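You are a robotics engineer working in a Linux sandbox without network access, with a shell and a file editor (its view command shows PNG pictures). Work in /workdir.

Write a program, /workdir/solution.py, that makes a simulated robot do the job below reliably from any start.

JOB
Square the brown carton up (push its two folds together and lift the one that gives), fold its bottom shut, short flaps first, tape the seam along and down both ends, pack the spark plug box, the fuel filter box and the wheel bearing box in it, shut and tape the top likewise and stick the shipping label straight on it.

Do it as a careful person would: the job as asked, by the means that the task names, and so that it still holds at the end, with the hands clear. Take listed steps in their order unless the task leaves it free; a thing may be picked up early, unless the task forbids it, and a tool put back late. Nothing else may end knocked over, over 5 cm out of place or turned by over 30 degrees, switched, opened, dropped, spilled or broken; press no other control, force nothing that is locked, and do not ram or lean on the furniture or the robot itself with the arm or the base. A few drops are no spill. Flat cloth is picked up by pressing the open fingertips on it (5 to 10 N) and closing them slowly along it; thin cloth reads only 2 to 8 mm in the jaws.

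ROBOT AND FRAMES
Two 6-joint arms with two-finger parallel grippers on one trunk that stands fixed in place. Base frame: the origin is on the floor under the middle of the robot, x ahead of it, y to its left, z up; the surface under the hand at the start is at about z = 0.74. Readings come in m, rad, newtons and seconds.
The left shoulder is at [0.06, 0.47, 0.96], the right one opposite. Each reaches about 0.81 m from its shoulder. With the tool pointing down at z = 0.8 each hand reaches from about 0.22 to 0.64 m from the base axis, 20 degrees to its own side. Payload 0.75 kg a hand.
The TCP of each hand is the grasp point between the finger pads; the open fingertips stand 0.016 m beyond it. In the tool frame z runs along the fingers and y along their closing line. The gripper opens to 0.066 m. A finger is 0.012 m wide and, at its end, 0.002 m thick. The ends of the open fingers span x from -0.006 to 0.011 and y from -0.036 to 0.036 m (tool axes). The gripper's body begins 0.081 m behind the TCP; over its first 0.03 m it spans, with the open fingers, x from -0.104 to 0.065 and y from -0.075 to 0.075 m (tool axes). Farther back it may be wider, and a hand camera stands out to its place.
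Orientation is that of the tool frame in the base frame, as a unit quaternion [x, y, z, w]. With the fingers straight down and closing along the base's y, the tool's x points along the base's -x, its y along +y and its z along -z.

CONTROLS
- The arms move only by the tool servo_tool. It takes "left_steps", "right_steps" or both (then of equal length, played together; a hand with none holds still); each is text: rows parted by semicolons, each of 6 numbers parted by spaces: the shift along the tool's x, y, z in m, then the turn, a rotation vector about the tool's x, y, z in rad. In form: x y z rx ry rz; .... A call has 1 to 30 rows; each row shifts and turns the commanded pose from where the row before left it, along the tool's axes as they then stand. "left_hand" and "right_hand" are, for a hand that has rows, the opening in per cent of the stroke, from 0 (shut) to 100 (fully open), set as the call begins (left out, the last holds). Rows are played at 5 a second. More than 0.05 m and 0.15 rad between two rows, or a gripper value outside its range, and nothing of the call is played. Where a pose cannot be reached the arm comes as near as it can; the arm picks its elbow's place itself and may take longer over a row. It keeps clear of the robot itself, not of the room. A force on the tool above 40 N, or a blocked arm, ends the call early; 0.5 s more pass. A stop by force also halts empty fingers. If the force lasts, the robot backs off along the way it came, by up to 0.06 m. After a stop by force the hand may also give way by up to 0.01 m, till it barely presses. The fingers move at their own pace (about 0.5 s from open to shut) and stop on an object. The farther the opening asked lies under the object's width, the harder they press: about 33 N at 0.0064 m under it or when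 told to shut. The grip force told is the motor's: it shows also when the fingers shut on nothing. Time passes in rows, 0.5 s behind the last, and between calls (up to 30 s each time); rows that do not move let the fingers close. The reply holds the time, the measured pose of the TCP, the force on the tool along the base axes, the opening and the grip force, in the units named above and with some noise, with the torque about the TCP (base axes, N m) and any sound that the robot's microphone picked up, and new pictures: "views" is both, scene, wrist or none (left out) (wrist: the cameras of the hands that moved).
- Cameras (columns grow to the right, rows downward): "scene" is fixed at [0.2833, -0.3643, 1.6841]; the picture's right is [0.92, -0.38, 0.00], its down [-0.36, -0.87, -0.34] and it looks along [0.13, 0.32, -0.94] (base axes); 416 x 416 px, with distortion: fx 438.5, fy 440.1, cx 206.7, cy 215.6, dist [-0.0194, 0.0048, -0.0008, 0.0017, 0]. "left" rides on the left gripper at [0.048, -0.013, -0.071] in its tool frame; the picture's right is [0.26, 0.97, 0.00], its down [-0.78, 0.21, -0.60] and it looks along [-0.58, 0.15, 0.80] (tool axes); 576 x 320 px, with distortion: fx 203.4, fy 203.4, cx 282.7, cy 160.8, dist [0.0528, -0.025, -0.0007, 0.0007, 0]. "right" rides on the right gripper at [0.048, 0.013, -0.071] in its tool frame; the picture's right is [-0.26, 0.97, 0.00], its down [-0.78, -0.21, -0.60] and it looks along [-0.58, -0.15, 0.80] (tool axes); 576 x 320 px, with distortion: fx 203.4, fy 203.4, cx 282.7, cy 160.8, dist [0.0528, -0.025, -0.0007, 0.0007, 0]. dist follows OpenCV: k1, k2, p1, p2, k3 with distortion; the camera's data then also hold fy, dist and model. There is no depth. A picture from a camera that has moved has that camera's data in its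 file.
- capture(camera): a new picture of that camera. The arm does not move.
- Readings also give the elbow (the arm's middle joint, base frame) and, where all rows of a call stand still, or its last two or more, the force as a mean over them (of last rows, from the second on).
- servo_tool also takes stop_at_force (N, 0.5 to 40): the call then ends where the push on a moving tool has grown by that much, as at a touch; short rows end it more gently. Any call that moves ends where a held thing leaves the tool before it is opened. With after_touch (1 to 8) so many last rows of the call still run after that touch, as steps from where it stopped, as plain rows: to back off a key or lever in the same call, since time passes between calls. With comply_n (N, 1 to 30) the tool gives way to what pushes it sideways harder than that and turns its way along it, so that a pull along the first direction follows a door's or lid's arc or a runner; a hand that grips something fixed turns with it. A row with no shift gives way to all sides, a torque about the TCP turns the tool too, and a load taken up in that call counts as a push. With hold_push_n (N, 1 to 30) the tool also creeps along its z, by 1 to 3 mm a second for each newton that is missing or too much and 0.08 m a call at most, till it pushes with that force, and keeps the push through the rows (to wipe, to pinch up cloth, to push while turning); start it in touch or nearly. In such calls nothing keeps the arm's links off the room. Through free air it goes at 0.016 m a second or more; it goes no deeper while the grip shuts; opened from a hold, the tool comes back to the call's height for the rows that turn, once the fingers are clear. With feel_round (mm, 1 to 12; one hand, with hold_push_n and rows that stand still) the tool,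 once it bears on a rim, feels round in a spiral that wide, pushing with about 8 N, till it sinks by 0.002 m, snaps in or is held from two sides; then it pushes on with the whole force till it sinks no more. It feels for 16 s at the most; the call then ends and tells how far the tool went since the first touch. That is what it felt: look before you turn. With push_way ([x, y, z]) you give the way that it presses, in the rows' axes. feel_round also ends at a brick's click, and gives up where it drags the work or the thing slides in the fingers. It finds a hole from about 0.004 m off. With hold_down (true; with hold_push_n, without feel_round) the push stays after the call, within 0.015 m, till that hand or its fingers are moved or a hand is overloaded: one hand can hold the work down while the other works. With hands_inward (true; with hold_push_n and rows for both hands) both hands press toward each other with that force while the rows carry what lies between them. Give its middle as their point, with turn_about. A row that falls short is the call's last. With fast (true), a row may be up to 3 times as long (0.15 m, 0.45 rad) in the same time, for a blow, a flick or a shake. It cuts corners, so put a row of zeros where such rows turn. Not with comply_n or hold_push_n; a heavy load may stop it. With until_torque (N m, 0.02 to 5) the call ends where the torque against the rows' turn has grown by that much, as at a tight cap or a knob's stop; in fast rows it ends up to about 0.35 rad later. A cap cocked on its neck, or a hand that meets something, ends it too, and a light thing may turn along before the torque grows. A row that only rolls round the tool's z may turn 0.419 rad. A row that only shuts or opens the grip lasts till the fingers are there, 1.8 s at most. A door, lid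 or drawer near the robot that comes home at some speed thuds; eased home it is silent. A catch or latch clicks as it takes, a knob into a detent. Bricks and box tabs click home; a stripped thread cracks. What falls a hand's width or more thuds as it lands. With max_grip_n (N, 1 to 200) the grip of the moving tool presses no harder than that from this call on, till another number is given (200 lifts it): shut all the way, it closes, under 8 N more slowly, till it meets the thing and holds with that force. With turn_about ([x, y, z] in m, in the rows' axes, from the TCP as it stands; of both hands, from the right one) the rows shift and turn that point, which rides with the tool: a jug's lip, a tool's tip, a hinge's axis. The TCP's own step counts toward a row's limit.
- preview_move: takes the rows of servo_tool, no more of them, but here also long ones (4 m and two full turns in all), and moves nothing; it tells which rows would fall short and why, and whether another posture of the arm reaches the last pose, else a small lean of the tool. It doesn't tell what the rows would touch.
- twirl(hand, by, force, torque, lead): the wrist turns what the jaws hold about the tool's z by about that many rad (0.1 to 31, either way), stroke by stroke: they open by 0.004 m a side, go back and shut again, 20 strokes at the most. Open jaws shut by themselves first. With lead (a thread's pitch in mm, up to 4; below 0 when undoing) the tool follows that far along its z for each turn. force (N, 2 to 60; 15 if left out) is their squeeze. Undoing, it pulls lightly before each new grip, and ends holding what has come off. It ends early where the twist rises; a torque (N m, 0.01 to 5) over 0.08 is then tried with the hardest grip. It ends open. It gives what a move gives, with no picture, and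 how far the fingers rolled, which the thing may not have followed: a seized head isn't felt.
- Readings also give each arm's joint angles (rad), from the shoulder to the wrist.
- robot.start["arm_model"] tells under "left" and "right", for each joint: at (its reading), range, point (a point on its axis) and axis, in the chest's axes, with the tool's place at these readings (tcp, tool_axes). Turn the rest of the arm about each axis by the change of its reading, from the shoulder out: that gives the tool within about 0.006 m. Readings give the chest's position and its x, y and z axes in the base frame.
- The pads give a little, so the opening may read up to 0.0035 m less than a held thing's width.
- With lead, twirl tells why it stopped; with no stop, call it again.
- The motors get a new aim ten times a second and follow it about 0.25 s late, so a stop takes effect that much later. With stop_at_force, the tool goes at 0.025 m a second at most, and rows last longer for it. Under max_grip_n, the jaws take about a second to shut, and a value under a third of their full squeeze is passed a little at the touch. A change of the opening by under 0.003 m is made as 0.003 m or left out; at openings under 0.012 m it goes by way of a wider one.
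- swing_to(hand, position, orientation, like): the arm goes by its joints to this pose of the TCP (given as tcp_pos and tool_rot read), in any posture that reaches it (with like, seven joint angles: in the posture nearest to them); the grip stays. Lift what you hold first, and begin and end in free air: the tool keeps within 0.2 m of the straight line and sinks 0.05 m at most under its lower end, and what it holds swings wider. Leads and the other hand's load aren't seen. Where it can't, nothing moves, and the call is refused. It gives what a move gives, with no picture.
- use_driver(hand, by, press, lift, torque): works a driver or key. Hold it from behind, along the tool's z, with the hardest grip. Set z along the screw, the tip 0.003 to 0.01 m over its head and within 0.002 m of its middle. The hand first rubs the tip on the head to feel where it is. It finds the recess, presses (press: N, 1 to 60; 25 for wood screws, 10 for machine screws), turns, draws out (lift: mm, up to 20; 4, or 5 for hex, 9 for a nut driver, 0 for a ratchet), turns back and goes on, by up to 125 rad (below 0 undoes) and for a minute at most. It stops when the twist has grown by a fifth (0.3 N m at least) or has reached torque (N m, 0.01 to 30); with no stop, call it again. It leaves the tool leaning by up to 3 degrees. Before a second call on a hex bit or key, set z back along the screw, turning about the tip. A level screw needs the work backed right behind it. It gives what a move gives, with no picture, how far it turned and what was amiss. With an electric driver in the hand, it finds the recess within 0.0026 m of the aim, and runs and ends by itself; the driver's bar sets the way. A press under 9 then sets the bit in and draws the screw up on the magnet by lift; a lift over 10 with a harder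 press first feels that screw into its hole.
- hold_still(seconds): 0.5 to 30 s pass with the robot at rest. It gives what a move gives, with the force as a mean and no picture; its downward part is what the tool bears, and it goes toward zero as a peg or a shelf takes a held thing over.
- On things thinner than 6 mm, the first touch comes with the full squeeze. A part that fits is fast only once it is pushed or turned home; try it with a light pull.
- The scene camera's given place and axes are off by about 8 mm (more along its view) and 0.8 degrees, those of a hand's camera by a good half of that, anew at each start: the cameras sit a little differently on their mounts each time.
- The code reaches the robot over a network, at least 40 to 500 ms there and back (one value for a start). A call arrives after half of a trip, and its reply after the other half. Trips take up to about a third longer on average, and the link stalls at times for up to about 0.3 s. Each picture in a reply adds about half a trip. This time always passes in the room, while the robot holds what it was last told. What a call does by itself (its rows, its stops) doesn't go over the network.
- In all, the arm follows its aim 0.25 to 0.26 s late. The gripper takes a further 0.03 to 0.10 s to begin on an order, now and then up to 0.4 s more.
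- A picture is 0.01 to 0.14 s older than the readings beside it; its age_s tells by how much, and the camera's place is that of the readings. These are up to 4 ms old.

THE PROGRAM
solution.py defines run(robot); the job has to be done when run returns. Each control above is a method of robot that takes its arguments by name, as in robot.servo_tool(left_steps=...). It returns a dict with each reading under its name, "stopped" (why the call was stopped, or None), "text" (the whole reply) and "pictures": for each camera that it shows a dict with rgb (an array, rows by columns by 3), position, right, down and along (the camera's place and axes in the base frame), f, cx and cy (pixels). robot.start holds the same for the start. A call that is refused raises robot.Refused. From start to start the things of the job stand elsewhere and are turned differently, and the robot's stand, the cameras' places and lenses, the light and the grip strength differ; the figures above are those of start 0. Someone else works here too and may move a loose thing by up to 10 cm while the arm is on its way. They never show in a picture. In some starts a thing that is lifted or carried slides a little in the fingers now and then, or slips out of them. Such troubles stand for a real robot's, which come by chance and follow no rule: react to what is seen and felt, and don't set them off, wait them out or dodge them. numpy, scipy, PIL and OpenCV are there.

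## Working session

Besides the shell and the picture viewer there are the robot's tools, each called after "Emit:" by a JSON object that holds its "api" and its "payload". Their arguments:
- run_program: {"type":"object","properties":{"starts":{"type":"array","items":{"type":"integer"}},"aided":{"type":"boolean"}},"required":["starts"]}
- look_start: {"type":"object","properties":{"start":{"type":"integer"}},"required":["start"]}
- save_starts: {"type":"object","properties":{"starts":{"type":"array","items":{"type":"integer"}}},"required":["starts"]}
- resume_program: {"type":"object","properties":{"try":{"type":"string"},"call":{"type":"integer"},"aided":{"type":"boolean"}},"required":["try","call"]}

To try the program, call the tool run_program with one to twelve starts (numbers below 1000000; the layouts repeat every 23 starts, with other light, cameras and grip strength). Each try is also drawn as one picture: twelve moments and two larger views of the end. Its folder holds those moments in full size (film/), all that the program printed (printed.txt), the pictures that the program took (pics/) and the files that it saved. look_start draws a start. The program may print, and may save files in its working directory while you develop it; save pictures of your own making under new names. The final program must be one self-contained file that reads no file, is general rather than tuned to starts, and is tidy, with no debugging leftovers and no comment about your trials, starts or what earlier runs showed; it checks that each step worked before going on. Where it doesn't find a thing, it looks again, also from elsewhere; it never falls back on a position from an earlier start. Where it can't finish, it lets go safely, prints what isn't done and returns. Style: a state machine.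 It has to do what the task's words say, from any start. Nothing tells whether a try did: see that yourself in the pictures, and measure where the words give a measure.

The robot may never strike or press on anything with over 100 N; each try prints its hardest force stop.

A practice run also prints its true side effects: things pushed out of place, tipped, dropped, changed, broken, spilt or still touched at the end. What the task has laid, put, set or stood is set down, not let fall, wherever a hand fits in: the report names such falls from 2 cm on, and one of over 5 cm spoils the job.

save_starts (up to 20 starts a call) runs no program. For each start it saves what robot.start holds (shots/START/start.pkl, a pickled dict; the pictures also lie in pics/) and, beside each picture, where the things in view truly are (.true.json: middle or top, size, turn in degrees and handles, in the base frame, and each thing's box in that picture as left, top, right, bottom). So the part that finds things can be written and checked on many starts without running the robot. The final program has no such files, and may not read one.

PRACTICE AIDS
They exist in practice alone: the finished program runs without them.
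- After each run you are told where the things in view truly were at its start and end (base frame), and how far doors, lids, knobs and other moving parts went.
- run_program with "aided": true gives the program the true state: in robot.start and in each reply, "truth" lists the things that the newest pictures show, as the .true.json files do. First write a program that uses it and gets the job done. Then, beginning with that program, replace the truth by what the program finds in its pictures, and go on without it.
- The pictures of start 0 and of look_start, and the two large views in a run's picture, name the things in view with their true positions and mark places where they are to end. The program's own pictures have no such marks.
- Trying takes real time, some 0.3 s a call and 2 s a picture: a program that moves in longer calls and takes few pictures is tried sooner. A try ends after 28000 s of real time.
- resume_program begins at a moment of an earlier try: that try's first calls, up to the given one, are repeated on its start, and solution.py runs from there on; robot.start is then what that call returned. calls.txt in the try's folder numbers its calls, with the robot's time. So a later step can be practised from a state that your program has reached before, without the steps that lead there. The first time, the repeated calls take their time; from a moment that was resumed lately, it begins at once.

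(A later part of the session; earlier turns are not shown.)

```bash
cd /workdir; sed -n 375,470p src/p1_core.py; cat src/p3_sight.py src/p4_things.py
```

```text
            arm.force = np.array(reply[name + "_ft_force"], float)
            arm.q = np.delete(np.array(reply[name + "_joint angles"], float), 2)
        return reply

    def call(self, control, **arguments):
        try:
            return self.read(getattr(self.robot, control)(**arguments))
        except self.robot.Refused as refusal:
            raise Refusal(f"{control} was refused: {refusal}")

    @staticmethod
    def reset(*arms):
        for arm in arms:
            arm.drift, arm.slack, arm.push = np.zeros(6), np.zeros(6), np.zeros(3)
            arm.goal = arm.q.copy()
            arm.sent = arm.command(arm.goal)

    def look(self, camera):
        picture = self.call("capture", camera=camera)
        picture = picture["pictures"][camera] if "pictures" in picture else picture
        view = View(picture, self.arms.get(camera), self.casts[camera])
        view.pose = view.placed(self.scene_errors if view.arm is None else view.arm.errors)
        return view

    def swing(self, arm, q):
        """Goes by the joints, in free air. This also fixes where the commanded pose is."""
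        before, arm.goal = (arm.goal, arm.slack), arm.q.copy()
        asked = arm.command(q)
        try:
            reply = self.call("swing_to", hand=arm.name, position=asked.p.tolist(),
                              orientation=Rotation.from_matrix(asked.R).as_quat().tolist(),
                              like=np.insert(q, 2, 0.0).tolist())
        except Refusal:
            arm.goal, arm.slack = before
            raise
        arm.sent = asked
        self.check(reply, [arm])

    def check(self, reply, moved):
        """Raises what ended a move early. A stop takes the force off both arms."""
        if reply.get("stopped"):
            self.reset(self.left, self.right)
            raise (Lost if "left the tool" in reply["stopped"] else Trouble)(f"the move was stopped: {reply['stopped']}")
        if "out of reach" in reply.get("text", ""):
            self.reset(*moved)
            raise Stuck("an arm fell short of its way")

    def play(self, joints, push=None, **options):
        """Plays rows of joint readings; joints maps each moving arm to its rows, push to its force at their end or at each."""
        count = len(next(iter(joints.values())))
        ramps = {arm: force if np.ndim(force) == 2 else np.linspace(arm.push, force, count + 1)[1:]
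                 for arm, force in (push or {}).items()}
        joints = {**{arm: [arm.goal] * count for arm in ramps}, **joints}
        rows = {arm: [] for arm in joints}
        for n, stations in enumerate(zip(*joints.values())):
            steps = {}
            for arm, q in zip(joints, stations):
                if arm in ramps:
                    arm.push = ramps[arm][n]
                asked = arm.command(q)
                steps[arm], arm.sent = arm.sent.inv() @ asked, asked
            gaps = np.array([Pose().gap(step) for step in steps.values()])
            parts = max(1, math.ceil((gaps / (0.049, 0.148)).max()))
            for arm, step in steps.items():
                spin = rotvec(step.R) / parts
                rows[arm] += [np.r_[turn(-i * spin) @ step.p / parts, spin] for i in range(parts)]
        for first in range(0, len(next(iter(rows.values()))), 30):
            texts = {arm.name + "_steps": "; ".join(" ".join(f"{v:.6f}" for v in row) for row in part[first:first + 30])
                     for arm, part in rows.items()}
            self.check(self.call("servo_tool", views="none", **texts, **options), joints)

    def move(self, paths, speed=0.12, spin=0.5, push=None, **options):
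        """Follows straight lines through the poses; paths maps each moving arm to as many of them."""
        paths = {arm: [path] if isinstance(path, Pose) else list(path) for arm, path in paths.items()}
        joints = {arm: [] for arm in paths}
        last = {arm: arm.target for arm in paths}
        arrivals = [0]
        for goals in zip(*paths.values()):
            gaps = [last[arm].gap(goal) for arm, goal in zip(paths, goals)]
            count = max(1, *(math.ceil(max(d / speed, a / spin) / self.ROW - 1e-6) for d, a in gaps))
            for arm, goal in zip(paths, goals):
                for i in range(1, count + 1):
                    pose = last[arm].toward(goal, i / count)
                    q = arm.ik(pose)
                    if arm.room(pose) < 0 or abs(q - (joints[arm] or [arm.goal])[-1]).max() > 1.0:
                        raise Trouble(f"the {arm.name} arm cannot follow a path near {pose.p.round(3)}")
                    joints[arm].append(q)
                last[arm] = goal
            arrivals.append(arrivals[-1] + count)
        push = {arm: force if np.ndim(force) == 1 else make_interp_spline(arrivals, [arm.push, *force], 1)(
            np.arange(arrivals[-1]) + 1) for arm, force in (push or {}).items()}
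        self.play(joints, push, **options)

    def follow(self, arms, grip, stations, **options):
        """Moves through the poses, and exerts the forces, that grip gives for an arm's side and each station."""
        plans = {arm: [grip(arm.side, *station) for station in stations] for arm in arms}


# ---------------------------------------------------------------- models of things, and finding them in pictures

@lru_cache
def prism(sides):
    """Normals of the faces of a unit prism about z, and its edges: both ends and both faces."""
    angles = np.arange(sides) * 2 * math.pi / sides
    normals = np.vstack([[rz(a) @ X for a in angles], Z, -Z])
    corners = [rz(a) @ vec(1, math.tan(math.pi / sides), 0) for a in angles]
    edges = [edge for i, c in enumerate(corners) for edge in (
        (c - Z, c + Z, i, (i + 1) % sides), (corners[i - 1] + Z, c + Z, i, sides), (corners[i - 1] - Z, c - Z, i, sides + 1))]
    return (normals, *(np.array(column) for column in zip(*edges)))


class Solid:
    """A box, or a cylinder about its z, and the colours that it shows, the main one first."""

    def __init__(self, frame, half, colours=(), sides=4):
        self.frame, self.half, self.colours, self.sides = frame, np.asarray(half, float), colours, sides

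    def placed(self, pose):
        return Solid(pose @ self.frame, self.half, self.colours, self.sides)

    def distance(self, points):
        local = abs(self.frame.inv() @ points)
        if self.sides > 4:
            local[..., 0], local[..., 1] = np.hypot(local[..., 0], local[..., 1]), 0
        out = local - self.half
        return np.linalg.norm(np.maximum(out, 0), axis=-1) + np.minimum(out.max(-1), 0)

    def points(self, step):
        """Points all over the solid."""
        half = self.half * (0.7, 0.7, 1) if self.sides > 4 else self.half
        return self.frame @ lattice(-half, half, step)

    def hides(self, eye, points):
        normals = prism(self.sides)[0]
        start, end = ((self.frame.inv() @ p) / self.half @ normals.T for p in (eye, points))
        with np.errstate(divide="ignore", invalid="ignore"):
            reach = (1 - start) / (end - start)
        enters, leaves = np.where(end < start, reach, 0).max(1), np.where(end >= start, reach, 1).min(1)
        return (leaves - np.maximum(enters, 0)) * np.linalg.norm(points - eye, axis=1) > 0.0015

    def contour(self, eye, step):
        """Points of the outline as seen from the eye, and the way it runs there, in the solid's frame."""
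        normals, start, end, first, second = prism(self.sides)
        facing = normals @ ((self.frame.inv() @ eye) / self.half) > 1
        rim = facing[first] != facing[second]
        start, run = start[rim] * self.half, (end - start)[rim] * self.half
        length = np.linalg.norm(run, axis=1)
        counts = np.round(length / step).astype(int)
        which = np.repeat(np.arange(len(run)), counts)
        shares = (np.arange(len(which)) - (counts.cumsum() - counts)[which] + 0.5) / counts[which]
        return start[which] + run[which] * shares[:, None], (run / length[:, None])[which]


class Thing:
    """Something on the table or in a hand: solids in a frame that may be found anew."""

    spread = (0.02, 0.02, 0, 0, 0, 0.1)       # how far it may be off along and about each axis, then in its shape

    def __init__(self, name, parts, pose=None, step=0.005):
        self.name, self.fixed, self.pose, self.step = name, parts, pose or Pose(), step
        self.shape = np.zeros(0)
        self.hold = None                      # its pose in the frame of the tool that carries it

    def parts(self, shape):
        return self.fixed

    def moved(self, change, frame):
        """Pose and shape after a shift and turn in the frame and a change of the shape."""
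        return frame @ nudge(change) @ frame.inv() @ self.pose, self.shape + change[6:]

    def built(self, pose, shape):
        return [part.placed(pose) for part in self.parts(shape)]

    @property
    def solids(self):
        return self.built(self.pose, self.shape)

    @property
    def middle(self):
        return np.mean([solid.frame.p for solid in self.solids], axis=0)

    @cached_property
    def cloud(self):
        return np.vstack([part.points(0.025) for part in self.parts(self.shape)])


class Outline:
    """Points on the visible outlines of solids in one view, with the edges that lie near each."""

    def __init__(self, view, solids, screens, step, reach, only=None):
        eye = view.pose.p
        chosen = [i for i, solid in enumerate(solids) if solid.colours and only in (None, i)]
        rims = [solids[i].contour(eye, step) for i in chosen]
        self.view, self.owner = view, np.repeat(chosen, [len(rim[0]) for rim in rims])
        self.local, runs = (np.vstack(part) for part in zip(*rims))
        points = self.points(solids)
        uv = view.project(points)
        along = view.project(self.points(solids, 0.001 * runs)) - uv
        seen = view.shows(uv) & (np.linalg.norm(along, axis=1) > 0.1)
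        for solid in solids + screens:
            seen[seen] = ~solid.hides(eye, points[seen])
        beyond = self.points(solids, 0.1 * self.local)
        for solid in solids:
            seen &= solid.distance(beyond) > 0.001          # no edge shows where one solid runs on into the next
        inward = view.project(self.points(solids, -0.01 * self.local))[seen] - uv[seen]
        self.owner, self.local, self.uv, along = self.owner[seen], self.local[seen], uv[seen], along[seen]
        along /= np.linalg.norm(along, axis=1, keepdims=True)
        self.out = along[:, ::-1] * (1, -1)
        self.out *= -np.sign((self.out * inward).sum(1))[:, None]
        self.places = self.weights = np.zeros((0, 1))
        self.clear = np.zeros(0, bool)
        if seen.any():
            self.search(solids, along, reach)

    def points(self, solids, shift=0.0):
        turns, places = (np.array([getattr(s.frame, part) for s in solids])[self.owner] for part in "Rp")
        return np.einsum("nij,nj->ni", turns, self.local + shift) + places

    def search(self, solids, along, reach):
        steps = np.arange(-reach - 3, reach + 4)
        line = self.uv[:, None] + self.out[:, None] * steps[:, None]
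        slopes = np.stack([pick(image, line) for image in self.view.slopes], -1)
        across, lengthwise = (np.linalg.norm(np.einsum("nscd,nd->nsc", slopes, way), axis=2) for way in (self.out, along))
        before, peak, after = across[:, 2:-4], across[:, 3:-3], across[:, 4:-2]
        colours = pick(self.view.colours, line, cv2.INTER_NEAREST)
        own = np.array([np.isin(np.arange(8), solid.colours) for solid in solids])[self.owner[:, None], colours]
        strength = np.clip((peak - 2 * lengthwise[:, 3:-3] - 0.01) / 0.05, 0, 1) * (peak > before) * (peak >= after)
        self.weights = (strength * own[:, :-6] * np.where(own[:, 6:], 0.5, 1.0)
                        * np.where(colours[:, 6:] == UNCLEAR, 0.3, 1.0))
        self.places = steps[3:-3] + 0.5 * (before - after) / np.minimum(before - 2 * peak + after, -1e-9) * (strength > 0)
        self.clear = (colours[:, [reach, reach + 6]] != UNCLEAR).all(1)

    def pull(self, blur):
        """How surely each point has an edge within about so many pixels, and how far out that lies."""
        odds = self.weights * np.exp(-0.5 * (self.places / blur) ** 2)
        total = odds.sum(1)
        return total / (total + 0.2), (odds * self.places).sum(1) / (total + 1e-9)


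def refine(thing, views, screens, spread, frame, blur=6.0):
    """Fits a thing's outline to the edges in the views; spread tells how far each figure may be off in the frame.

    Returns the share of the outline that has an edge, and the number of its points in clear view.
    """
    spread = np.r_[spread, np.zeros(6 + len(thing.shape) - len(spread))]
    free, change = np.nonzero(spread)[0], np.zeros(len(spread))
    for blur in np.geomspace(max(blur, 1000 * thing.step), 1.2, 11):
        solids = thing.built(*thing.moved(change, frame))
        varied = [thing.built(*thing.moved(change + 1e-4 * np.eye(len(spread))[i], frame)) for i in free]
        H, g = np.diag(spread[free] ** -2.0), -change[free] / spread[free] ** 2
        found = count = 0
        for view in views:
            line = Outline(view, solids, screens, thing.step, math.ceil(2.5 * blur))
            if not len(line.uv):
                continue
            sure, offset = line.pull(blur)
            J = np.column_stack([((view.project(line.points(s)) - line.uv) * line.out).sum(1) for s in varied]) / 1e-4
            H += J.T @ (J * sure[:, None]) * 0.1 / blur
            g += J.T @ (sure * offset) * 0.1 / blur
            found, count = found + (sure[line.clear] > 0.4).sum(), count + line.clear.sum()
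        change[free] += np.linalg.solve(H, g) * (1.5 if blur > 2 else 1.0)
    thing.pose, thing.shape = thing.moved(change, frame)
    return found / max(count, 1), count


def votes(solids, views, step, poses, against=1.0):
    """For each pose, how well the colours in the views agree with the solids standing there: -1 to 1."""
    turns, places = np.array([pose.R for pose in poses]), np.array([pose.p for pose in poses])
    total, count = np.zeros(len(poses)), 0
    for solid in solids:
        if not solid.colours:
            continue
        worth = np.float32([0, -1, -1, -0.3, -0.3, -0.3, -0.3, -0.3]) * against
        worth[list(solid.colours[1:])], worth[solid.colours[0]] = 0, 1
        inner = Solid(solid.frame, np.maximum(solid.half - 0.003, 0), sides=solid.sides).points(step)
        points = np.einsum("pij,nj->pni", turns, inner) + places[:, None]
        for view in views:
            total += worth[pick(view.colours, view.project(points).reshape(len(poses), -1, 2), cv2.INTER_NEAREST)].sum(1)
            count += len(inner)
    return total / count


def seek(thing, views, reach, swing):
    """Puts a thing where its colours are, within a reach and a turn about the upright from where it was."""
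    rng = np.random.default_rng(0)
    parts, span = thing.parts(thing.shape), vec(reach, reach, swing)
    trials = rng.uniform(-span, span, (2500, 3))
    for against, blur in ((0, 0.15), (0.3, 0.08), (1, 0.04), (1, 0.02), (1, 0.0)):
        poses = [Pose(thing.pose.p + (x, y, 0), rz(yaw) @ thing.pose.R) for x, y, yaw in trials]
        best = np.argsort(-votes(parts, views, 5 * thing.step, poses, against))[:15]
        trials = np.vstack([trials[best], np.repeat(trials[best], 25, 0) + rng.normal(0, blur * span, (375, 3))])
        trials[:, :2] = np.clip(trials[:, :2], -reach, reach)
    thing.pose = poses[best[0]]


# ---------------------------------------------------------------- the things of the job

CARD = (TAN, ORANGE, WHITE)
END, SIDE, SHEET = 0.1115, 0.077, 0.00175        # middles of the carton's end and side walls; half the card's thickness
SHORT_HINGE, LONG_HINGE, FLAP = 0.0465, 0.0505, 0.075
LID = LONG_HINGE + SHEET                         # outer face of the shut long flaps
NEAR, FAR, LEFT, RIGHT = range(1, 5)             # where the upper flaps' angles stand in the carton's shape


class Carton(Thing):
    """The squared carton: x runs along the seam, z toward the end that is being worked on.

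    Its shape is the shear, then the inward angles of the four upper and of the four lower flaps.
    """

    taped = False                                # whether tape holds the upper flaps

    def __init__(self, pose, shape):
        super().__init__("carton", None, pose, 0.008)
        self.shape = np.array(shape, float)

    @property
    def spread(self):
        if self.pose.R[2, 2] < 0.5:
            return 0.02, 0.02, 0.003, 0.08, 0, 0.1, 0.08
        return (0.02, 0.02, 0, 0, 0, 0.1, 0.02) + (0 if self.taped else 0.2,) * 4

    def parts(self, shape):
        shear = shape[0]
        across = SIDE * (rz(shear) @ Y)
        walls = ((-END * X, math.pi + shear, SIDE, SHORT_HINGE), (END * X, shear, SIDE, SHORT_HINGE),
                 (across, math.pi / 2, END, LONG_HINGE), (-across, -math.pi / 2, END, LONG_HINGE))
        walls = [(Pose(middle, rz(yaw)), width, hinge) for middle, yaw, width, hinge in walls]
        parts = [Solid(wall, (SHEET, width + SHEET, hinge), CARD) for wall, width, hinge in walls]
        for up, angles in ((1, shape[1:5]), (-1, shape[5:])):
            for (wall, width, hinge), angle in zip(walls, angles):
                frame = wall @ Pose(up * hinge * Z, ry(-up * angle)) @ Pose(up * FLAP / 2 * Z)
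                parts.append(Solid(frame, (SHEET, width - 0.0045, FLAP / 2), CARD))
        return parts

    def stood(self, place, pitch):
        """Its pose when it is tipped about its y by the pitch and just touches the table at the place."""
        R = place.R @ ry(pitch * DEG)
        depth = -min((part.points(1.0) @ R[2]).min() for part in self.parts(self.shape))
        return Pose((*place.p[:2], TABLE + depth), R)


def make_tube(crease):
    """The opened carton as it springs back while it lies on an end wall that starts from this crease."""
    rise, shear = 78 * DEG, -12 * DEG
    return Carton(crease @ Pose(END * (rx(rise) @ Y) - SIDE * Y + SHEET * Z, rx(shear) @ ry(-90 * DEG)), [shear] + [0] * 8)


def make_flat_carton(place):
    return Thing("flat carton", [Solid(Pose(0.0055 * Z), (0.1245, 0.1825, 0.004), CARD)], place, 0.012)


def make_box(name, size, colours):
    return Thing(name, [Solid(Pose(), vec(*size) / 2, colours)], Pose((0, 0, BOARD_TOP + size[2] / 2)), 0.003)


def make_gun():
    """The tape gun: its frame lies in the roller, x away from the handle, y toward the roll, z along the roller."""
    parts = [Solid(Pose((-0.2295, 0.033, 0)), (0.0645, 0.0103, 0.016), (RED,)),
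             Solid(Pose((-0.106, 0.06, 0)), (0.036, 0.036, 0.0245), (RED,), 24),
             Solid(Pose((-0.106, 0.06, 0)), (0.053, 0.053, 0.024), (ORANGE, RED), 24),
             Solid(flat(-0.033, 0.034, -61 * DEG), (0.045, 0.0003, 0.024), (ORANGE, TAN)),
             Solid(Pose(), (0.012, 0.012, 0.027), sides=12),
             Solid(Pose((-0.124, 0.047, -0.0275)), (0.054, 0.029, 0.0015)),
             Solid(flat(-0.045, 0.028, -32 * DEG, -0.0275), (0.05, 0.016, 0.0015))]
    return Thing("tape gun", parts, Pose((0, 0, BOARD_TOP + 0.029)), 0.004)


def make_label():
    return Thing("label", [Solid(Pose(), (0.057, 0.038, 0.0002), (WHITE,))], Pose((0, 0, BOARD_TOP + 0.075)), 0.005)


def make_feeder(place):
    """The label feeder, and some room round the end of the label that stands out from it."""
    parts = [Solid(Pose((0.004, 0, 0.0375)), (0.055, 0.06, 0.0375)), Solid(Pose((-0.057, 0, 0.078)), (0.027, 0.039, 0.007))]
    return Thing("feeder", parts, place)


def make_leaflet():
    """The leaflet on its stand; its frame lies in its lower edge."""
    sheet = Pose(R=ry(30 * DEG)) @ Pose(0.152 * Z)
    return Thing("leaflet", [Solid(sheet, (0.001, 0.21, 0.152), (WHITE, TAN))], Pose((0, 0, TABLE)), 0.015)


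def block(name, place, size):
    """A plain box that stands at the place and only has to be kept clear of."""
    return Thing(name, [Solid(Pose(size[2] / 2 * Z), vec(*size) / 2)], place)
```

```bash
cd /workdir; cat src/p5_cell.py src/p6_grips.py
```

```text
# ---------------------------------------------------------------- free moves and looks

SWEEP = vec(3, 3, 3, 1, 1, 1)                     # how much each joint moves the hand
EYES_FAR = ((-0.10, 0.26, 0.22), (0.06, 0.27, 0.22), (-0.2, 0.14, 0.25))
EYES_NEAR = ((-0.07, -0.03, 0.17), (0.03, -0.08, 0.18), (-0.12, 0.06, 0.24))


class Cell(Body):
    """The robot with a model of what stands round it. It plans free moves and keeps track of things."""

    MARGINS = (0.02, 0.014, 0.008, 0.002)         # room to be left on a free way: as much as can be had

    def __init__(self, robot):
        super().__init__(robot)
        self.both = (self.left, self.right)
        self.table = block("table", flat(0.7, 0, 0, TABLE - 0.1), (0.9, 1.6, 0.1))
        self.things = [self.table, block("stand", flat(0, 0, 0, TABLE), (0.34, 1.4, 0.095))]
        self.things += [block("shoulder", Pose(arm.shoulder - (0.03, 0, 0.13)), (0.17, 0.17, 0.2)) for arm in self.both]

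    def obstacles(self, *spared):
        return [solid for thing in self.things if thing not in spared and not thing.hold for solid in thing.solids]

    @staticmethod
    def clearance(arm, postures, solids, width=None):
        """Distance between the arm and the nearest solid, in each posture."""
        bulks = [arm.bulk(q, width) for q in postures]
        points, radii = np.array([bulk[0] for bulk in bulks]), bulks[0][1]
        least = np.full(len(points), 0.1)
        for solid in solids:
            near = (solid.distance(points[:, ::7]) - radii[::7]).min(1) < least + 0.06
            if near.any():
                least[near] = np.minimum(least[near], (solid.distance(points[near]) - radii).min(1))
        return least

    def leeway(self, arm, poses, wrist, solids, width, angle=0.1):
        """Least distance between the arm and the solids in the poses; -1 if a joint comes within the angle of its stop."""
        if min(arm.room(pose, wrist) for pose in poses) < angle:
            return -1.0
        return self.clearance(arm, [arm.ik(pose, wrist) for pose in poses], solids, width).min()

    def slides(self, thing, places, worth):
        """Those of the places that a thing can be slid to without meeting another, the worthiest first."""
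        now, solids = thing.pose, self.obstacles(thing, self.table)

        def gaps(place):
            return np.array([solid.distance(place @ thing.cloud).min() for solid in solids])

        allowed = np.minimum(gaps(now) - 0.001, 0.005)
        for place in sorted(places, key=worth, reverse=True):
            if all((gaps(now.toward(place, t)) > allowed).all() for t in (0.25, 0.5, 0.75, 1)):
                yield place

    def apart(self, postures):
        """Distance between the two arms in each row; postures maps the arms that move to as many rows."""
        count = len(next(iter(postures.values())))
        gaps = []
        for pair in zip(*(postures.get(arm, [arm.goal] * count) for arm in self.both)):
            (a, ra), (b, rb) = (arm.bulk(q) for arm, q in zip(self.both, pair))
            gaps.append((cdist(a, b) - ra[:, None] - rb).min() if a[:, 1].min() - b[:, 1].max() < 0.1 else 0.1)
        return np.array(gaps)

    def route(self, arm, goal, alone):
        """Postures that lead the arm to the goal through free air. Alone, it also avoids the other arm."""
        solids = self.obstacles()

        def free(postures):
            gaps = self.clearance(arm, postures, solids)
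            return np.minimum(gaps, self.apart({arm: postures}) - 0.015) if alone else gaps

        def ways_out(q):
            pose, wrist = arm.fk(q), 1 if q[4] > 0 else -1
            home = unit((arm.shoulder - pose.p) * (1, 1, 0))
            poses = [pose.back(0.07)] + [pose.shifted(up * Z + out * home) for up, out in
                                         ((0.07, 0), (0.02, 0.06), (0.05, 0.07), (0.13, 0.03), (0.12, 0.12), (0.2, 0.08))]
            return [[]] + [[arm.ik(p, wrist)] for p in poses if arm.room(p, wrist) > 0.03]

        ends, checked = np.array([arm.goal, goal]), {}
        tightness = free(ends) - 0.002

        def gap(a, b):
            """The least room between two postures; near an end of the way, as little as there is at that end will do."""
            key = a.tobytes() + b.tobytes()
            if key not in checked:
                postures = np.linspace(a, b, 2 + int(max(abs(b - a).max() / 0.15, abs(b - a)[:3].max() / 0.04)))
                gaps, enough = free(postures), tightness + 0.01 * cdist(postures * SWEEP, ends * SWEEP, "chebyshev")
                checked[key] = gaps[gaps < enough.min(1)].min(initial=1)
            return checked[key]

        middles = ([], [REST], [np.r_[REST[:3], goal[3:]]], [np.r_[REST[:3], arm.goal[3:]], np.r_[REST[:3], goal[3:]]])
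        routes = [[arm.goal, *a, *m, *b, goal] for a in ways_out(arm.goal) for m in middles for b in ways_out(goal)]
        routes.sort(key=lambda stops: (abs(np.diff(stops, axis=0)) * SWEEP).max(1).sum() + 0.1 * len(stops))
        for margin, stops in itertools.product(self.MARGINS, routes):
            if all(gap(a, b) >= margin for a, b in zip(stops, stops[1:])):
                return stops[1:]
        raise Trouble(f"no free way was found for the {arm.name} arm")

    def travel(self, goals, **options):
        """Brings arms to postures through free air, together where they keep clear of each other."""
        routes = {arm: self.route(arm, q, len(goals) == 1) for arm, q in goals.items()}
        if len(goals) > 1:
            gaps = self.apart(self.paced(routes))
            if gaps.min() < min(0.035, gaps[0] - 0.003, gaps[-1] - 0.003):
                self.travel({self.left: REST})
                for arm in (self.right, self.left):
                    self.travel({arm: goals[arm]}, **{k: v for k, v in options.items() if k.startswith(arm.name)})
                return
        with suppress(Stuck):
            self.sweep(routes, **options)
            if all(abs(arm.q - q).max() < 0.2 for arm, q in goals.items()):
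                return
        self.reset(*goals)                        # rows may not get through where a wrist straightens; a swing does
        for arm, q in goals.items():
            for stop in self.route(arm, q, True):
                self.swing(arm, stop)

    @staticmethod
    def take(arm, thing, hold):
        arm.held, thing.hold = thing, hold

    @staticmethod
    def leave(arm, place):
        arm.held.pose, arm.held.hold = place, None
        arm.held, arm.load, arm.probe = None, Arm.load, Arm.probe

    def anchor(self, *arms):
        """Takes out the small errors that many rows leave in the commanded pose."""
        for arm in arms:
            arm.drift = np.zeros(6)
            with suppress(Refusal):
                self.swing(arm, arm.goal)

    def vantage(self, arm, eye, target, other):
        """The nearest free posture that puts the hand's camera at the eye and the target above its fingers, or None.

        If the other arm is about to move, other maps it to its goal.
        """
        postures = []
        for roll, wrist in itertools.product(np.arange(0, 360, 20) * DEG, (1, -1)):
            pose = Pose(eye, aim(target - eye, vec(1, 0.01, 0.02)) @ rz(roll) @ rx(-0.25)) @ arm.seat.inv()
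            if arm.room(pose, wrist) > 0.15:
                postures.append(arm.ik(pose, wrist))
        postures.sort(key=lambda q: abs(q - arm.goal).max())
        solids = self.obstacles()
        return next((q for q in postures if self.clearance(arm, [q], solids)[0] > 0.035
                     and self.apart({a: [goal] for a, goal in {**other, arm: q}.items()})[0] > 0.045), None)

    def views(self, *arms):
        """Pictures from the scene camera and from these hands."""
        return [self.look(camera) for camera in ["scene"] + [arm.name for arm in arms]]

    def look_at(self, target, offsets):
        """Pictures of a place; offsets maps arms to where their cameras are to stand from it."""
        goals = {}
        for arm, offset in offsets.items():
            q = self.vantage(arm, target + offset, target, goals)
            if q is not None:
                goals[arm] = q
        if goals:
            self.travel(goals)
        return self.views(*goals)

    def fit(self, thing, views):
        """Fits a thing to the views and tells whether they show it there. If not, it stays as it was thought to be."""
        before = thing.pose, thing.shape
        screens = [solid for solid in self.obstacles(thing, self.table) if solid.distance(thing.pose @ thing.cloud).min() > -0.002]
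        share, count = refine(thing, views, screens, thing.spread, Pose(thing.pose.p))
        if share > 0.45 and share * count > 11:
            return True
        thing.pose, thing.shape = before
        return False

    def gauge(self, arm, spread, blur=12.0):
        """Looks how the thing in a hand sits between the fingers."""
        thing = arm.held
        thing.pose = arm.pose @ thing.hold
        refine(thing, [self.look(arm.name)], [], spread, arm.pose.back(-0.01), blur)
        thing.hold = arm.pose.inv() @ thing.pose

    def spot(self, thing, views, reach, swing):
        """Searches the views for a thing, round the place where it was thought to be."""
        before = thing.pose
        seek(thing, views, reach, swing)
        if self.fit(thing, views):
            return True
        thing.pose = before
        return False

    def find(self, thing, arms, reach=0.13, swing=0.7):
        """Looks at a thing, from one side after the other until it is found. Returns the views that show it."""
        eyes = EYES_FAR if thing.step > 0.006 else EYES_NEAR
        for x, y, z in eyes:
            views = self.look_at(thing.middle, {arm: (x, y * arm.side, z) for arm in arms})
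            if len(views) == 1 and (x, y, z) != eyes[-1]:
                continue
            if self.fit(thing, views) or self.spot(thing, views, reach, swing):
                return views
        raise Trouble(f"the {thing.name} was not found")

    def approach(self, thing, poses, wrist, watch=(), **options):
        """Brings hands to poses that hang on where a thing is, and follows it if it has been moved meanwhile.

        The cameras of the hands that watch are used as well.
        """
        stayed = False
        for _ in range(4):
            goals = {arm: arm.posture(pose, wrist) for arm, pose in poses().items()}
            self.travel(goals, **options)
            self.anchor(*goals)
            self.settle(*goals)
            before = thing.pose
            sure = self.fit(thing, self.views(*goals, *watch)) or stayed
            if not sure:
                self.find(thing, watch or list(goals))
            stayed = np.less(before.gap(thing.pose), (0.008, 0.08)).all()
            if sure and stayed:
                return
        raise Trouble(f"the {thing.name} is not where it was seen")


# ---------------------------------------------------------------- where the hands go; angles in degrees
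# A function that takes a side (1 left, -1 right) gives the tool's pose and the force that it exerts there.

def sin(degrees):
    return math.sin(degrees * DEG)


def cos(degrees):
    return math.cos(degrees * DEG)


def slant(heading, tilt):
    """Fingers that point down and are tilted toward the heading."""
    return rz(heading * DEG) @ ry(-tilt * DEG) @ DOWN


def corner_at(point, R, x=0.004):
    """Tool pose that puts the fingertips at the point; x picks their far edge (-0.002), middle or camera edge (0.01)."""
    return Pose(point - R @ vec(x, 0, TIP), R)


def resting(point, R, normal=Z):
    """Tool pose whose fingertips rest on a surface at the point."""
    return corner_at(point + normal * (abs(normal @ R) @ (0.006, 0.001, 0)), R)


def fork(side, frame, y, z, tilt, force=0.0, down=0.0):
    """Open fingers that stand against a fold of the carton."""
    pose = corner_at(vec(0, y, max(z, 0.012 * sin(tilt))), slant(-90 * side, tilt), -0.002)
    return frame @ pose, -side * force * frame.R[:, 1] - down * Z


def forks_on_folds(side, frame, opening, rise, crease, left_tilt, right_tilt, force, lift):
    """The tube stands on a crease, is opened so far, and its long lower wall has risen so far from the table."""
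    spread, lifted = 0.0025 * sin(opening / 2), opening - rise
    if side > 0:
        return fork(1, frame, crease + 0.22 * cos(rise) + spread, 0.223 * sin(rise) - 0.001 + lift, left_tilt, force,
                    (3 + 0.4 * force) * (rise < 1))
    return fork(-1, frame, crease - 0.148 * cos(lifted) - spread, max(0.154 * sin(lifted) - 0.002 + lift, 0.011),
                right_tilt, force)


def dragging(side, frame, lift=0.0, force=0.0, goal=None):
    """Open fingers on top of the flat carton, which they draw toward the goal."""
    point = vec(0, side * 0.11, 0.007 + lift)
    draw = unit(goal @ point - frame @ point) if goal else np.zeros(3)
    return frame @ resting(point, slant(-90 * side, 15)), force * (0.4 * draw - Z)


def skew(side, K):
    """How far the right hand stays behind the carton's turn, to spare its reach."""
    return -0.7 * math.atan2(-K.R[0, 1], K.R[1, 1]) if side < 0 else 0.0


def palm(side, K, lean, force=0.0, out=0.0):
    """Fingertips against a long wall; they grip the card only while they point no more than a little downward."""
    normal, above = K.R @ (side * Y), K.R @ ry(lean * DEG) @ Z
    tilt = math.asin(min(sin(25), 0.2 / max(0.01, above[2]))) / DEG
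    R = rz(skew(side, K)) @ aim(-(normal * cos(tilt) + above * sin(tilt)), -above)
    return tip_at(K.p + normal * (SIDE + 0.0015 + out + 0.002 * sin(tilt)), R), -force * normal


def splaying(side, K, angle, load=1.0):
    """Shut fingers that bend a long flap outward."""
    radius, tilt = 0.058, np.interp(angle, (30, 115), (33, 18 if side > 0 else 33))
    way, normal = vec(0, side * sin(angle), cos(angle)), vec(0, -side * cos(angle), sin(angle))
    gap = SHEET + (FLAP - radius) * max(0.0, math.tan((tilt + 16 - angle) * DEG))
    point = vec(0, side * SIDE, LONG_HINGE) + radius * way + gap * normal
    return K @ corner_at(point, slant(-90 * side + skew(side, K) / DEG, tilt), 0.01), -load * 0.25 / radius * K.R @ normal


def folding_short(side, K, angle, load=1.0, aside=0.0):
    """Shut fingers that fold a short flap inward: the left hand the far one.

    The hands lean away from each other, and are turned so that the fingers' tapered sides do not shear the carton.
    """
    radius, lean = np.interp(angle, (20, 60, 90, 146), (0.058, 0.041, 0.037, 0.04)), np.interp(angle, (0, 50, 110, 140), (0, 6, 6, 0))
    way, normal = vec(-side * sin(angle), 0, cos(angle)), vec(side * cos(angle), 0, sin(angle))
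    gap = SHEET + (FLAP - radius) * math.tan(max(0, 18 - angle) * DEG) + 0.002 * abs(cos(angle))
    point = vec(side * END, side * aside, SHORT_HINGE) + radius * way + gap * normal
    R = ry(side * lean * DEG) @ slant(-90 * side - 7, np.interp(angle, (20, 120), (28, 11)))
    return K @ corner_at(point, R, 0.01), -load * 0.22 / radius * K.R @ normal


def folding_long(side, K, angle, load=1.0, out=0.0):
    """Shut fingers that fold a long flap inward. At first they slide toward its hinge, which holds the carton down."""
    radius = np.interp(angle, (-65, -18, 10), (0.064, 0.059, 0.056))
    way, normal = vec(0, -side * sin(angle), cos(angle)), vec(0, side * cos(angle), sin(angle))
    R = slant(-78 - K.yaw / DEG, 45) if side > 0 else slant(57, 50)
    gap = SHEET + (FLAP - radius) * math.tan(max(0, -18 - angle) * DEG)
    point = vec(0.03, side * (SIDE + out), LONG_HINGE) + radius * way + gap * normal
    steep = max(angle, 15)
    push = vec(0, side * cos(steep), sin(steep))
    return K @ resting(point, R, push), -load * 0.25 / radius * K.R @ push


def straddling(K, y=0.0, lift=0.0):
    """The right hand's open fingers across the seam, one on each long flap; the one on the left flap may be lifted."""
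    R = slant(57, 50)
    across = unit(np.cross(R[:, 1] * np.sign(R[0, 1]), Z))
    return K @ resting(vec(0.03, y, LID + lift / 2), turn(-across * lift / STROKE) @ R)


def holding_side(K):
    """The right hand's open fingers on the right long flap, clear of the tape."""
    return K @ resting(vec(-0.02, -0.06, LID), slant(72, 50))


GUN_MASS, GUN_CENTRE = 0.38, vec(-0.115, 0.05, 0)
GUN_GRIP = tip_at(vec(-0.19, 0.033, -0.014), DOWN @ rz(math.pi))       # the tool's pose in the gun's frame
ROLLER = 0.012


def about(point, R):
    return Pose(point - R @ point, R)


def grasping(G):
    """Fingers round the handle of the gun that lies at G, a little rolled to keep the forearm off its stop."""
    return (G @ about(vec(0, 0.033, 0), rx(-10 * DEG)) @ GUN_GRIP).shifted(-0.001 * Z)


def rolled(G, angle, lift=0.0):
    """The gun that lay at G, rolled up onto the rim of its roll, and turned there to spare the wrist."""
    rim, swing = vec(-0.106, 0.113, -0.027), max(0.0, 14 * DEG - G.yaw) * np.clip((angle - 30) / 55, 0, 1)
    return (G @ about(rim, rz(swing) @ rx(-angle * DEG))).shifted(lift * Z)


def gun_over(K, x, z, lean):
    """The gun with its roller across the seam, and its handle leaning from the upright toward the far end."""
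    return K @ Pose((x, 0, z), ry(lean * DEG) @ np.column_stack([-Z, -X, Y]))


def taping(hold, K, x, z, lean, forward=0.0, up=0.0):
    """The tool's pose that puts the roller there while it exerts these forces; the wrist's roll gives under them."""
    G, force = gun_over(K, x, z, lean), K.R @ vec(forward, 0, up)
    tool = G @ hold.inv()
    twist = (np.cross(G.p - tool.p, force) + np.cross(G @ GUN_CENTRE - tool.p, 9.81 * GUN_MASS * Z)) @ tool.R[:, 2]
    return tool @ Pose(R=rz(2.5 * DEG * twist)), force


def pinching(B, height, heading, lean, along):
    """Fingers round the top of a box whose middle is at B."""
    return B @ Pose(R=rz(heading * DEG)) @ corner_at(vec(along, 0, height / 2 - 0.011), slant(0, lean))


def hooking(edge, way, veer, tilt):
    """Poses of fingers that reach across a box, dip behind its far upper edge, draw it back so far, and rise from it."""
    dip = -0.007 * math.tan((74 - tilt) * DEG)
    stations = ((-0.05, 0.03), (-0.02, 0.005), (0.007, 0.004), (0.007, dip), (0.007 - way, dip), (-0.008 - way, 0.03))
    return [edge @ corner_at(vec(x, 0, z), slant(veer, tilt), 0.01) for x, z in stations]


def nipping(F, yaw, x, z, y=0.0):
    """Fingers above and below a label whose frame is F, turned by the yaw from its length."""
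    return F @ tip_at(vec(x, y, z), ry(22 * DEG) @ rz(yaw * DEG) @ aim(X, Y)) @ Pose(-0.004 * X)
```

```bash
cd /workdir; cat src/p7_carton.py
```

```text
# ---------------------------------------------------------------- squaring, turning and folding the carton

LANE = flat(0.43, 0.025, 0, TABLE)                # where the carton is opened and tumbled
WORK = {"bottom": flat(0.375, 0.035, 34 * DEG, TABLE), "packing": flat(0.348, 0.022, 24 * DEG, TABLE),
        "top": flat(0.423, 0.064, 42.5 * DEG, TABLE)}

# Stations of forks_on_folds. The tube is opened well past square, as it springs back, and then rolled onto an end wall.
OPENING = np.array([(8, 0, -0.035, 12.5, 6, 19, 0), (14, 0, -0.035, 13, 6, 15, 0), (22, 0, -0.035, 15, 6, 10, 0),
                    (30, 0, -0.035, 17, 7, 7, 0), (45, 4, -0.044, 22, 8, 4, 0), (60, 11, -0.052, 27, 8, 3, 0),
                    (90, 22, -0.09, 36, 8, 3, 0), (115, 35, -0.11, 44, 12, 3, 0), (130, 41, -0.12, 50, 16, 3, 0),
                    (138, 45, -0.13, 54, 20, 4, 0.001), (136, 55, -0.1, 46, 28, 5, 0.002),
                    (136, 66, -0.065, 37, 37, 5, 0.002), (134, 76, -0.02, 30, 44, 5, 0.002),
                    (120, 78, 0, 30, 44, 3, 0.001), (104, 82, 0.04, 28, 44, 2, 0), (88, 85, 0.068, 28, 42, 1, -0.001)])
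LANDING = LANE @ Pose(0.058 * Y)                  # where that crease ends up
# Tilts of the left and right fingers, and their push. The left ones have to bear on the lower layer of their fold.
FORK_TRIES = ((12.5, 6, 19), (13, 7, 22), (12, 5, 17))
# Where along its fold the right hand may stand, and its opening there.
FORK_SEATS = ((0, STROKE), (0.012, 0.054), (-0.012, 0.054), (0, 0.04), (0.02, 0.04), (-0.02, 0.04), (0.028, 0.024), (-0.028, 0.024))
SQUEEZE, LIFT = 14.0, 0.015
SQUEEZE_SHEAR = 2 * DEG                           # what the squeeze itself does to an open carton
SPLAY = {"bottom": (45, 22), "top": (115, 63)}    # how far the long flaps are bent outward, and where they stay


class Folder(Cell):
    """The states that work on the carton itself. Each returns the name of the next."""

    carton = spares_board = None
    boxes = ()                                    # those that are not yet packed
    end = "bottom"                                # the end that is being worked on
    shorts_down = False
    attempt = 0                                   # how often the present state has been entered before
    failed = None                                 # the state in which the carton was last seen to be amiss

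    def flaps(self, *which):
        return self.carton.shape[list(which)] / DEG

    @property
    def splayed(self):
        return self.flaps(LEFT, RIGHT).max() < 14 - SPLAY[self.end][1]

    @property
    def loose(self):
        """Whether no flap keeps the carton square."""
        return self.end == "bottom" and not self.shorts_down

    @property
    def bench(self):
        """Where the carton has to stand for what comes next."""
        packing = self.end == "top" and (self.boxes or self.flaps(LEFT, RIGHT).min() < 15)
        return WORK["packing" if packing else self.end]

    def astray(self, leeway):
        shift, swing = self.footing().gap(self.bench)
        return max(shift / 0.01, swing / (2.5 * DEG)) > leeway

    def fork_room(self, place, shift=0.0, width=STROKE):
        """How much room the hands have at the folds of a flat carton that lies at the place."""
        gaps = []
        for arm, tilt, frame, opening, spared in zip(self.both, FORK_TRIES[0], (place, place @ Pose(shift * X)),
                                                     (STROKE, width), (None, self.spares_board)):
            poses = [fork(arm.side, frame, arm.side * 0.19, 0.004 * (arm.side < 0), tilt)[0], forks_on_folds(arm.side, frame, *OPENING[4])[0]]
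            gaps.append(self.leeway(arm, poses, 1, self.obstacles(self.carton, self.table, spared), opening, 0.15))
        return min(gaps)

    def best_seat(self):
        return max(FORK_SEATS, key=lambda seat: min(self.fork_room(self.carton.pose, *seat), 0.005) + 0.03 * seat[1])

    def best_place(self):
        """The place near by that leaves most room at the folds, and that the flat carton can be slid to."""
        now = self.carton.pose

        def worth(place):
            shift, swing = now.gap(place)
            return min(self.fork_room(place), 0.012) - 0.03 * shift - 0.004 * swing - 0.02 * abs(place.p[0] - 0.45)

        places = [flat(x, y, yaw * DEG, TABLE) for x in (0.42, 0.45, 0.48)
                  for y in now.p[1] + np.arange(-0.06, 0.061, 0.006) for yaw in range(-20, 21, 5)]
        return next(self.slides(self.carton, places, worth), now)

    def make_room(self):
        """Slides the flat carton along the table if the fingers cannot get behind both of its folds."""
        blank, hands = self.carton, self.both
        if self.fork_room(blank.pose, *self.best_seat()) > 0.0045 - 0.0025 * self.attempt:
            return "square"
        self.approach(blank, lambda: {arm: dragging(arm.side, blank.pose, 0.05)[0] for arm in hands}, 1,
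                      left_hand=100, right_hand=100)
        start, goal = blank.pose, self.best_place()
        self.follow(hands, dragging, [(start, 0.01)], speed=0.08)
        self.follow(hands, dragging, [(start,)], speed=0.02)
        self.press({arm: -9 * Z for arm in hands})
        beyond = start.toward(goal, 1.2)
        self.press({arm: dragging(arm.side, start, 0, 9, beyond)[1] for arm in hands}, 2)
        self.follow(hands, dragging, [(start.toward(goal, t), 0, 9, beyond) for t in (0.25, 0.5, 0.75, 1)], speed=0.02, spin=0.2)
        self.expect(hands, 0.02, "the flat carton does not slide")
        self.press({arm: 0 * Z for arm in hands})
        self.follow(hands, dragging, [(goal, 0.05)], speed=0.08)
        blank.pose = goal
        self.find(blank, hands)
        return "make_room"

    def square(self):
        """Pushes the two folds together, lifts the right one, and leaves the opened tube on an end wall."""
        blank, hands = self.carton, self.both
        left_tilt, right_tilt, push = FORK_TRIES[self.attempt % len(FORK_TRIES)]
        shift, width = self.best_seat()

        def beside(side, out, left_up, right_up, force=0.0, left_down=0.0, right_down=0.0):
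            if side > 0:
                return fork(1, blank.pose, out, left_up, left_tilt, force, left_down)
            return fork(-1, blank.pose @ Pose(shift * X), -out, right_up, right_tilt, force, right_down)

        def opening(side, way, *station):
            return forks_on_folds(side, blank.pose.toward(LANE, way) @ Pose(shift * X * (side < 0)), *station)

        self.approach(blank, lambda: {arm: beside(arm.side, 0.193, 0.05, 0.05)[0] for arm in hands}, 1,
                      left_hand=100, right_hand=100 * width / STROKE)
        if self.fork_room(blank.pose, shift, width) < -0.002:
            raise Trouble("there is no room for the fingers behind the folds")
        self.follow(hands, beside, [(0.193, 0.016, 0.016)], speed=0.08)
        self.settle(*hands)
        self.follow(hands, beside, [(0.191, 0, 0.006)], speed=0.03)
        self.press({self.left: -7 * Z}, 3)
        self.follow(hands, beside, [(0.1835, -0.0015, 0.003, 0, 4, 2)], speed=0.02)
        self.press({arm: beside(arm.side, 0.1835, 0, 0, push, 11, 2)[1] for arm in hands})
        self.expect(hands, 0.013, "the fingers slid over a fold of the flat carton")
        self.follow(hands, beside, [(0.1835, -0.0015, 0.017, push, 11)], speed=0.01)
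        self.expect(hands, 0.013, "the fold was not lifted")
        stations = make_interp_spline(range(len(OPENING)), np.column_stack([np.interp(range(len(OPENING)), (4, 8), (0, 1)), OPENING]), 1)
        for first, last in ((0, 3), (3, 5), (5, 9), (9, len(OPENING) - 1)):
            self.follow(hands, opening, stations(np.linspace(first, last, 3 * (last - first) + 1)), speed=0.04 if last < 6 else 0.06)
            if first == 0 and self.left.pose.gap(self.right.pose)[0] - self.left.target.gap(self.right.target)[0] > 0.007:
                self.follow(hands, beside, [(0.1835, 0, 0.004, 10, 6)], speed=0.04)
                raise Trouble("the flat carton was lifted as a whole")
            self.expect(hands, 0.012, "the carton did not open between the hands")
        self.move({self.left: [self.left.target.shifted(d) for d in (0.03 * Y, vec(0, 0.09, 0.03))],
                   self.right: [self.right.target.shifted(d) for d in (vec(0, -0.02, 0.01), vec(0, -0.06, 0.15))]}, speed=0.08)
        self.adopt(make_tube(LANDING))
        self.find(self.carton, hands)
        return "stand_up"

    def adopt(self, carton):
        """Takes this for the model of the carton from now on."""
        self.things[self.things.index(self.carton)] = self.carton = carton

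    def footing(self):
        """Where the carton is on the table; for a lying one that leans, where it will be once it is squared."""
        K = self.carton.pose
        middle = K.p - 0.75 * END * K.R[2, 0] * K.R[:, 0]
        return flat(*middle[:2], math.atan2(-K.R[0, 1], K.R[1, 1]), TABLE)

    def carry(self, pitch, stops, leans):
        """Takes the carton between the hands as it lies at the pitch, and tips and turns it through the stops.

        Each stop is a place and a pitch. The leans turn the left and right fingers about the line between the hands.
        """
        carton, hands = self.carton, self.both
        above, ahead = 0.032 * (self.end == "top"), 0.016 * (not self.loose)      # keep the left hand off the robot's stand
        eaves = 0.056 * max(0.0, -sin(self.flaps(LEFT, RIGHT).min())) * (self.end == "top")
        wide = 0.03 + eaves + END * abs(math.sin(carton.shape[0])) * (pitch != 0)

        def holding(side, place, pitch, lift=0.0, force=0.0, out=0.0, shear=0.0):
            middle = carton.stood(place, pitch).shifted(lift * Z) @ Pose((ahead * (side > 0) - side * SIDE * shear, 0, above))
            return palm(side, middle, leans[side < 0], force, out)

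        self.approach(carton, lambda: {arm: holding(arm.side, self.footing(), pitch, 0.015, out=wide)[0] for arm in hands},
                      -1, left_hand=100, right_hand=0)
        start = (self.footing(), pitch)
        shear = carton.shape[0] - SQUEEZE_SHEAR if pitch == 0 and self.loose else 0.0
        carton.shape[0] = 0
        self.follow(hands, holding, [(*start, 0, 0, out, shear) for out in (wide - 0.015, 0)], speed=0.03)
        self.press({arm: holding(arm.side, *start, 0, SQUEEZE)[1] for arm in hands})
        self.expect(hands, 0.012, "the carton is not between the hands")
        self.follow(hands, holding, [(*start, LIFT, SQUEEZE)], speed=0.04)
        for (a, first), (b, last) in zip([start, *stops], stops):
            self.follow(hands, holding, [(a.toward(b, t), first + t * (last - first), LIFT, SQUEEZE)
                                         for t in np.linspace(0.1, 1, 10)], speed=0.08, spin=0.4)
            carton.pose = carton.stood(b, last)
            self.expect(hands, 0.012, "the carton slipped from between the hands")
        self.follow(hands, holding, [(*stops[-1], -0.001, SQUEEZE)], speed=0.02)
        self.press({arm: 0 * Z for arm in hands})
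        self.follow(hands, holding, [(*stops[-1], 0.002, 0, 0.012), (*stops[-1], 0.035, 0, 0.03 + 1.2 * eaves)], speed=0.04)

    def stand_up(self):
        """Stands the lying carton up, with the end that points toward the robot on top."""
        self.carry(-90, [(LANE, -10), (self.bench, 0)], (20, 10))
        self.find(self.carton, self.both)
        return "place"

    def place(self):
        """Sets the standing carton right if it is not square or not where the arms can work on it."""
        if self.astray(2 if self.loose else 1.4 if self.bench is WORK["packing"] else 1) or self.loose and abs(self.carton.shape[0]) > 5.5 * DEG:
            self.carry(0, [(self.bench, 0)], (15 * (not self.loose), 0))
            self.find(self.carton, self.both)
            return "place"
        if self.shorts_down:
            return "fold_long"
        if not self.splayed:
            return "splay"
        return "fetch_box" if self.end == "top" and self.boxes else "fold_short"

    def lay_down(self):
        """Tips the carton, whose bottom is taped, away from the robot, so that its top points toward it."""
        self.carry(0, [(LANE, 10), (LANE, 90)], (-15, -15))
        self.find(self.carton, self.both)
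        return "turn_to_top"

    def turn_to_top(self):
        self.adopt(Carton(self.carton.pose @ Pose(R=ry(math.pi)), [0] * 5 + [90 * DEG] * 4))
        self.end, self.shorts_down = "top", False
        return "stand_up"

    def guesses(self):
        """How the carton may lie after the last failure, each way with the state that goes on from there."""
        if self.failed in ("make_room", "square"):
            return [("make_room", make_flat_carton(LANE)), ("stand_up", make_tube(LANDING))]
        shape, splay = self.carton.shape, -SPLAY[self.end][1]
        if self.failed == "stand_up":
            ways = [("stand_up", -90, shape), ("place", 0, shape)]
        elif self.failed == "lay_down":
            ways = [("turn_to_top", 90, shape), ("lay_down", 0, shape)]
        else:
            shorts, longs = ([88], (splay, -5, 40, 90)) if self.shorts_down else ((0, 45, 88), (0, splay))
            ways = [("place", 0, np.r_[shape[0], vec(*angles) * DEG, shape[5:]])
                    for angles in itertools.product(shorts, shorts, longs, longs) if self.shorts_down or angles[2] == angles[3]]
        return [(state, Carton(self.carton.stood(self.footing(), pitch), shape)) for state, pitch, shape in ways]

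    def find_carton(self):
        """Looks how the carton lies after something has gone wrong with it."""
        x, y, z = EYES_FAR[self.attempt % len(EYES_FAR)]
        views = self.look_at(LANE @ (0.1 * Z), {arm: (x, y * arm.side, z) for arm in self.both})
        guesses, shares = self.guesses(), []
        for _, guess in guesses:
            seek(guess, views, 0.12, 0.6)
            shares.append(refine(guess, views, self.obstacles(self.carton, self.table), guess.spread, Pose(guess.pose.p))[0])
        if max(shares) < 0.45:
            raise Trouble("the carton does not lie in any way that can be worked on")
        state, guess = guesses[np.argmax(shares)]
        self.adopt(guess)
        return state

    def bend(self, grip, stations, speed=0.04, within=0.011):
        """Leads both hands along the arcs of two flaps."""
        self.follow(self.both, grip, [(self.carton.pose, *np.atleast_1d(station)) for station in stations], speed=speed)
        self.expect(self.both, within, "a flap does not give")

    def rise(self, height):
        self.move({arm: arm.target.shifted(height * Z) for arm in self.both})

    def splay(self):
        """Bends the long flaps outward, so that the hands have room over the opening."""
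        carton, hands = self.carton, self.both
        self.approach(carton, lambda: {arm: splaying(arm.side, carton.pose, -3)[0].shifted(0.045 * Z) for arm in hands}, 1,
                      left_hand=0, right_hand=0)
        self.bend(splaying, [(-3, 0)], 0.06)
        self.settle(*hands)
        most, rest = SPLAY[self.end]
        self.bend(splaying, np.arange(5, most + 1, 10))
        self.pause(2)
        self.bend(splaying, [(angle, 0) for angle in np.linspace(most - 20, 0.5 * rest - 8, 4)], 0.06)
        self.rise(0.06)
        carton.shape[[LEFT, RIGHT]] = -rest * DEG
        self.find(carton, hands)
        if not self.splayed:
            raise Trouble("the long flaps did not stay open")
        return "place"

    def fold_short(self):
        """Folds both short flaps deep into the carton, so that they spring back no farther than level.

        They only pass between the long walls while the carton is square; opposite shifts of the hands shear it so.
        """
        carton, hands = self.carton, self.both
        self.approach(carton, lambda: {arm: folding_short(arm.side, carton.pose, -10)[0].shifted(0.045 * Z) for arm in hands},
                      1, left_hand=0, right_hand=0)
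        self.bend(folding_short, [(-10, 0)], 0.08)
        self.settle(*hands)
        self.bend(folding_short, (0, 15, 30, 45, 60), within=0.014)
        for aside, angles in ((0.004, (65, 75, 90, 105)), (0.009, [105]), (-0.002, [105])):
            self.bend(folding_short, [(angle, 1, aside * self.loose) for angle in angles], within=0.02)
            if max((arm.pose.p - arm.target.p)[2] for arm in hands) < 0.008:
                break
        else:
            raise Trouble("the short flaps do not pass between the long walls")
        self.bend(folding_short, (120, 135, 146, 156), within=0.013)
        self.pause(2.5)
        self.bend(folding_short, [(angle, 0) for angle in (120, 90, 55)], 0.05)
        self.rise(0.04)
        carton.shape[[NEAR, FAR]] = 88 * DEG
        self.find(carton, hands)
        if self.flaps(NEAR, FAR).min() < 76:
            raise Trouble("the short flaps did not stay down")
        self.shorts_down = True
        return "fold_long"

    def fold_long(self):
        """Folds the long flaps over the short ones and leaves the right hand on both.

        Where the carton has been packed they are only creased, so that the hands can take it to where it is taped.
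        """
        carton, (left, right) = self.carton, self.both
        first = self.flaps(LEFT, RIGHT).min()
        self.approach(carton, lambda: {arm: folding_long(arm.side, carton.pose, first, 0, 0.02)[0].shifted(0.06 * Z)
                                       for arm in self.both}, 1, left_hand=0, right_hand=0)
        self.bend(folding_long, [(first, 0, 0.02)], 0.1)
        self.settle(left, right)
        self.bend(folding_long, [(first, 0.3), *np.linspace(min(first + 8, 90), 90, 13)], within=0.012)
        carton.shape[1:5] = 90 * DEG
        if self.astray(3):
            self.pause(3)
            self.bend(folding_long, [(75, 0.5), (55, 0), (35, 0)])
            self.rise(0.04)
        else:
            self.straddle()
            if not self.astray(1.3):
                return "fetch_gun"
            self.press({right: 0 * Z})
            self.move({right: right.target.shifted(0.08 * Z)}, speed=0.05)
        carton.shape[[LEFT, RIGHT]] = (90 if carton.taped else 40) * DEG
        self.find(carton, self.both)
        return "place"

    def straddle(self):
        """Opens the right hand across the seam, so that it holds both long flaps, and takes the left one away."""
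        K, (left, right) = self.carton.pose, self.both
        self.move({right: straddling(K, -0.015, 0.008)}, speed=0.005, right_hand=100)
        self.move({right: [straddling(K, -0.003, 0.008), straddling(K)]}, speed=0.02)
        self.press({right: -18 * Z, left: 0 * Z})
        self.move({left: left.target.back(0.1).shifted(0.05 * Z)}, left_hand=100)
        self.expect([right], 0.009, "the long flaps are not down")
        self.find(self.carton, [left])
        if self.flaps(LEFT, RIGHT).min() < 66:
            raise Trouble("a long flap got away from the fingers")
        self.carton.shape[1:5] = 90 * DEG
```

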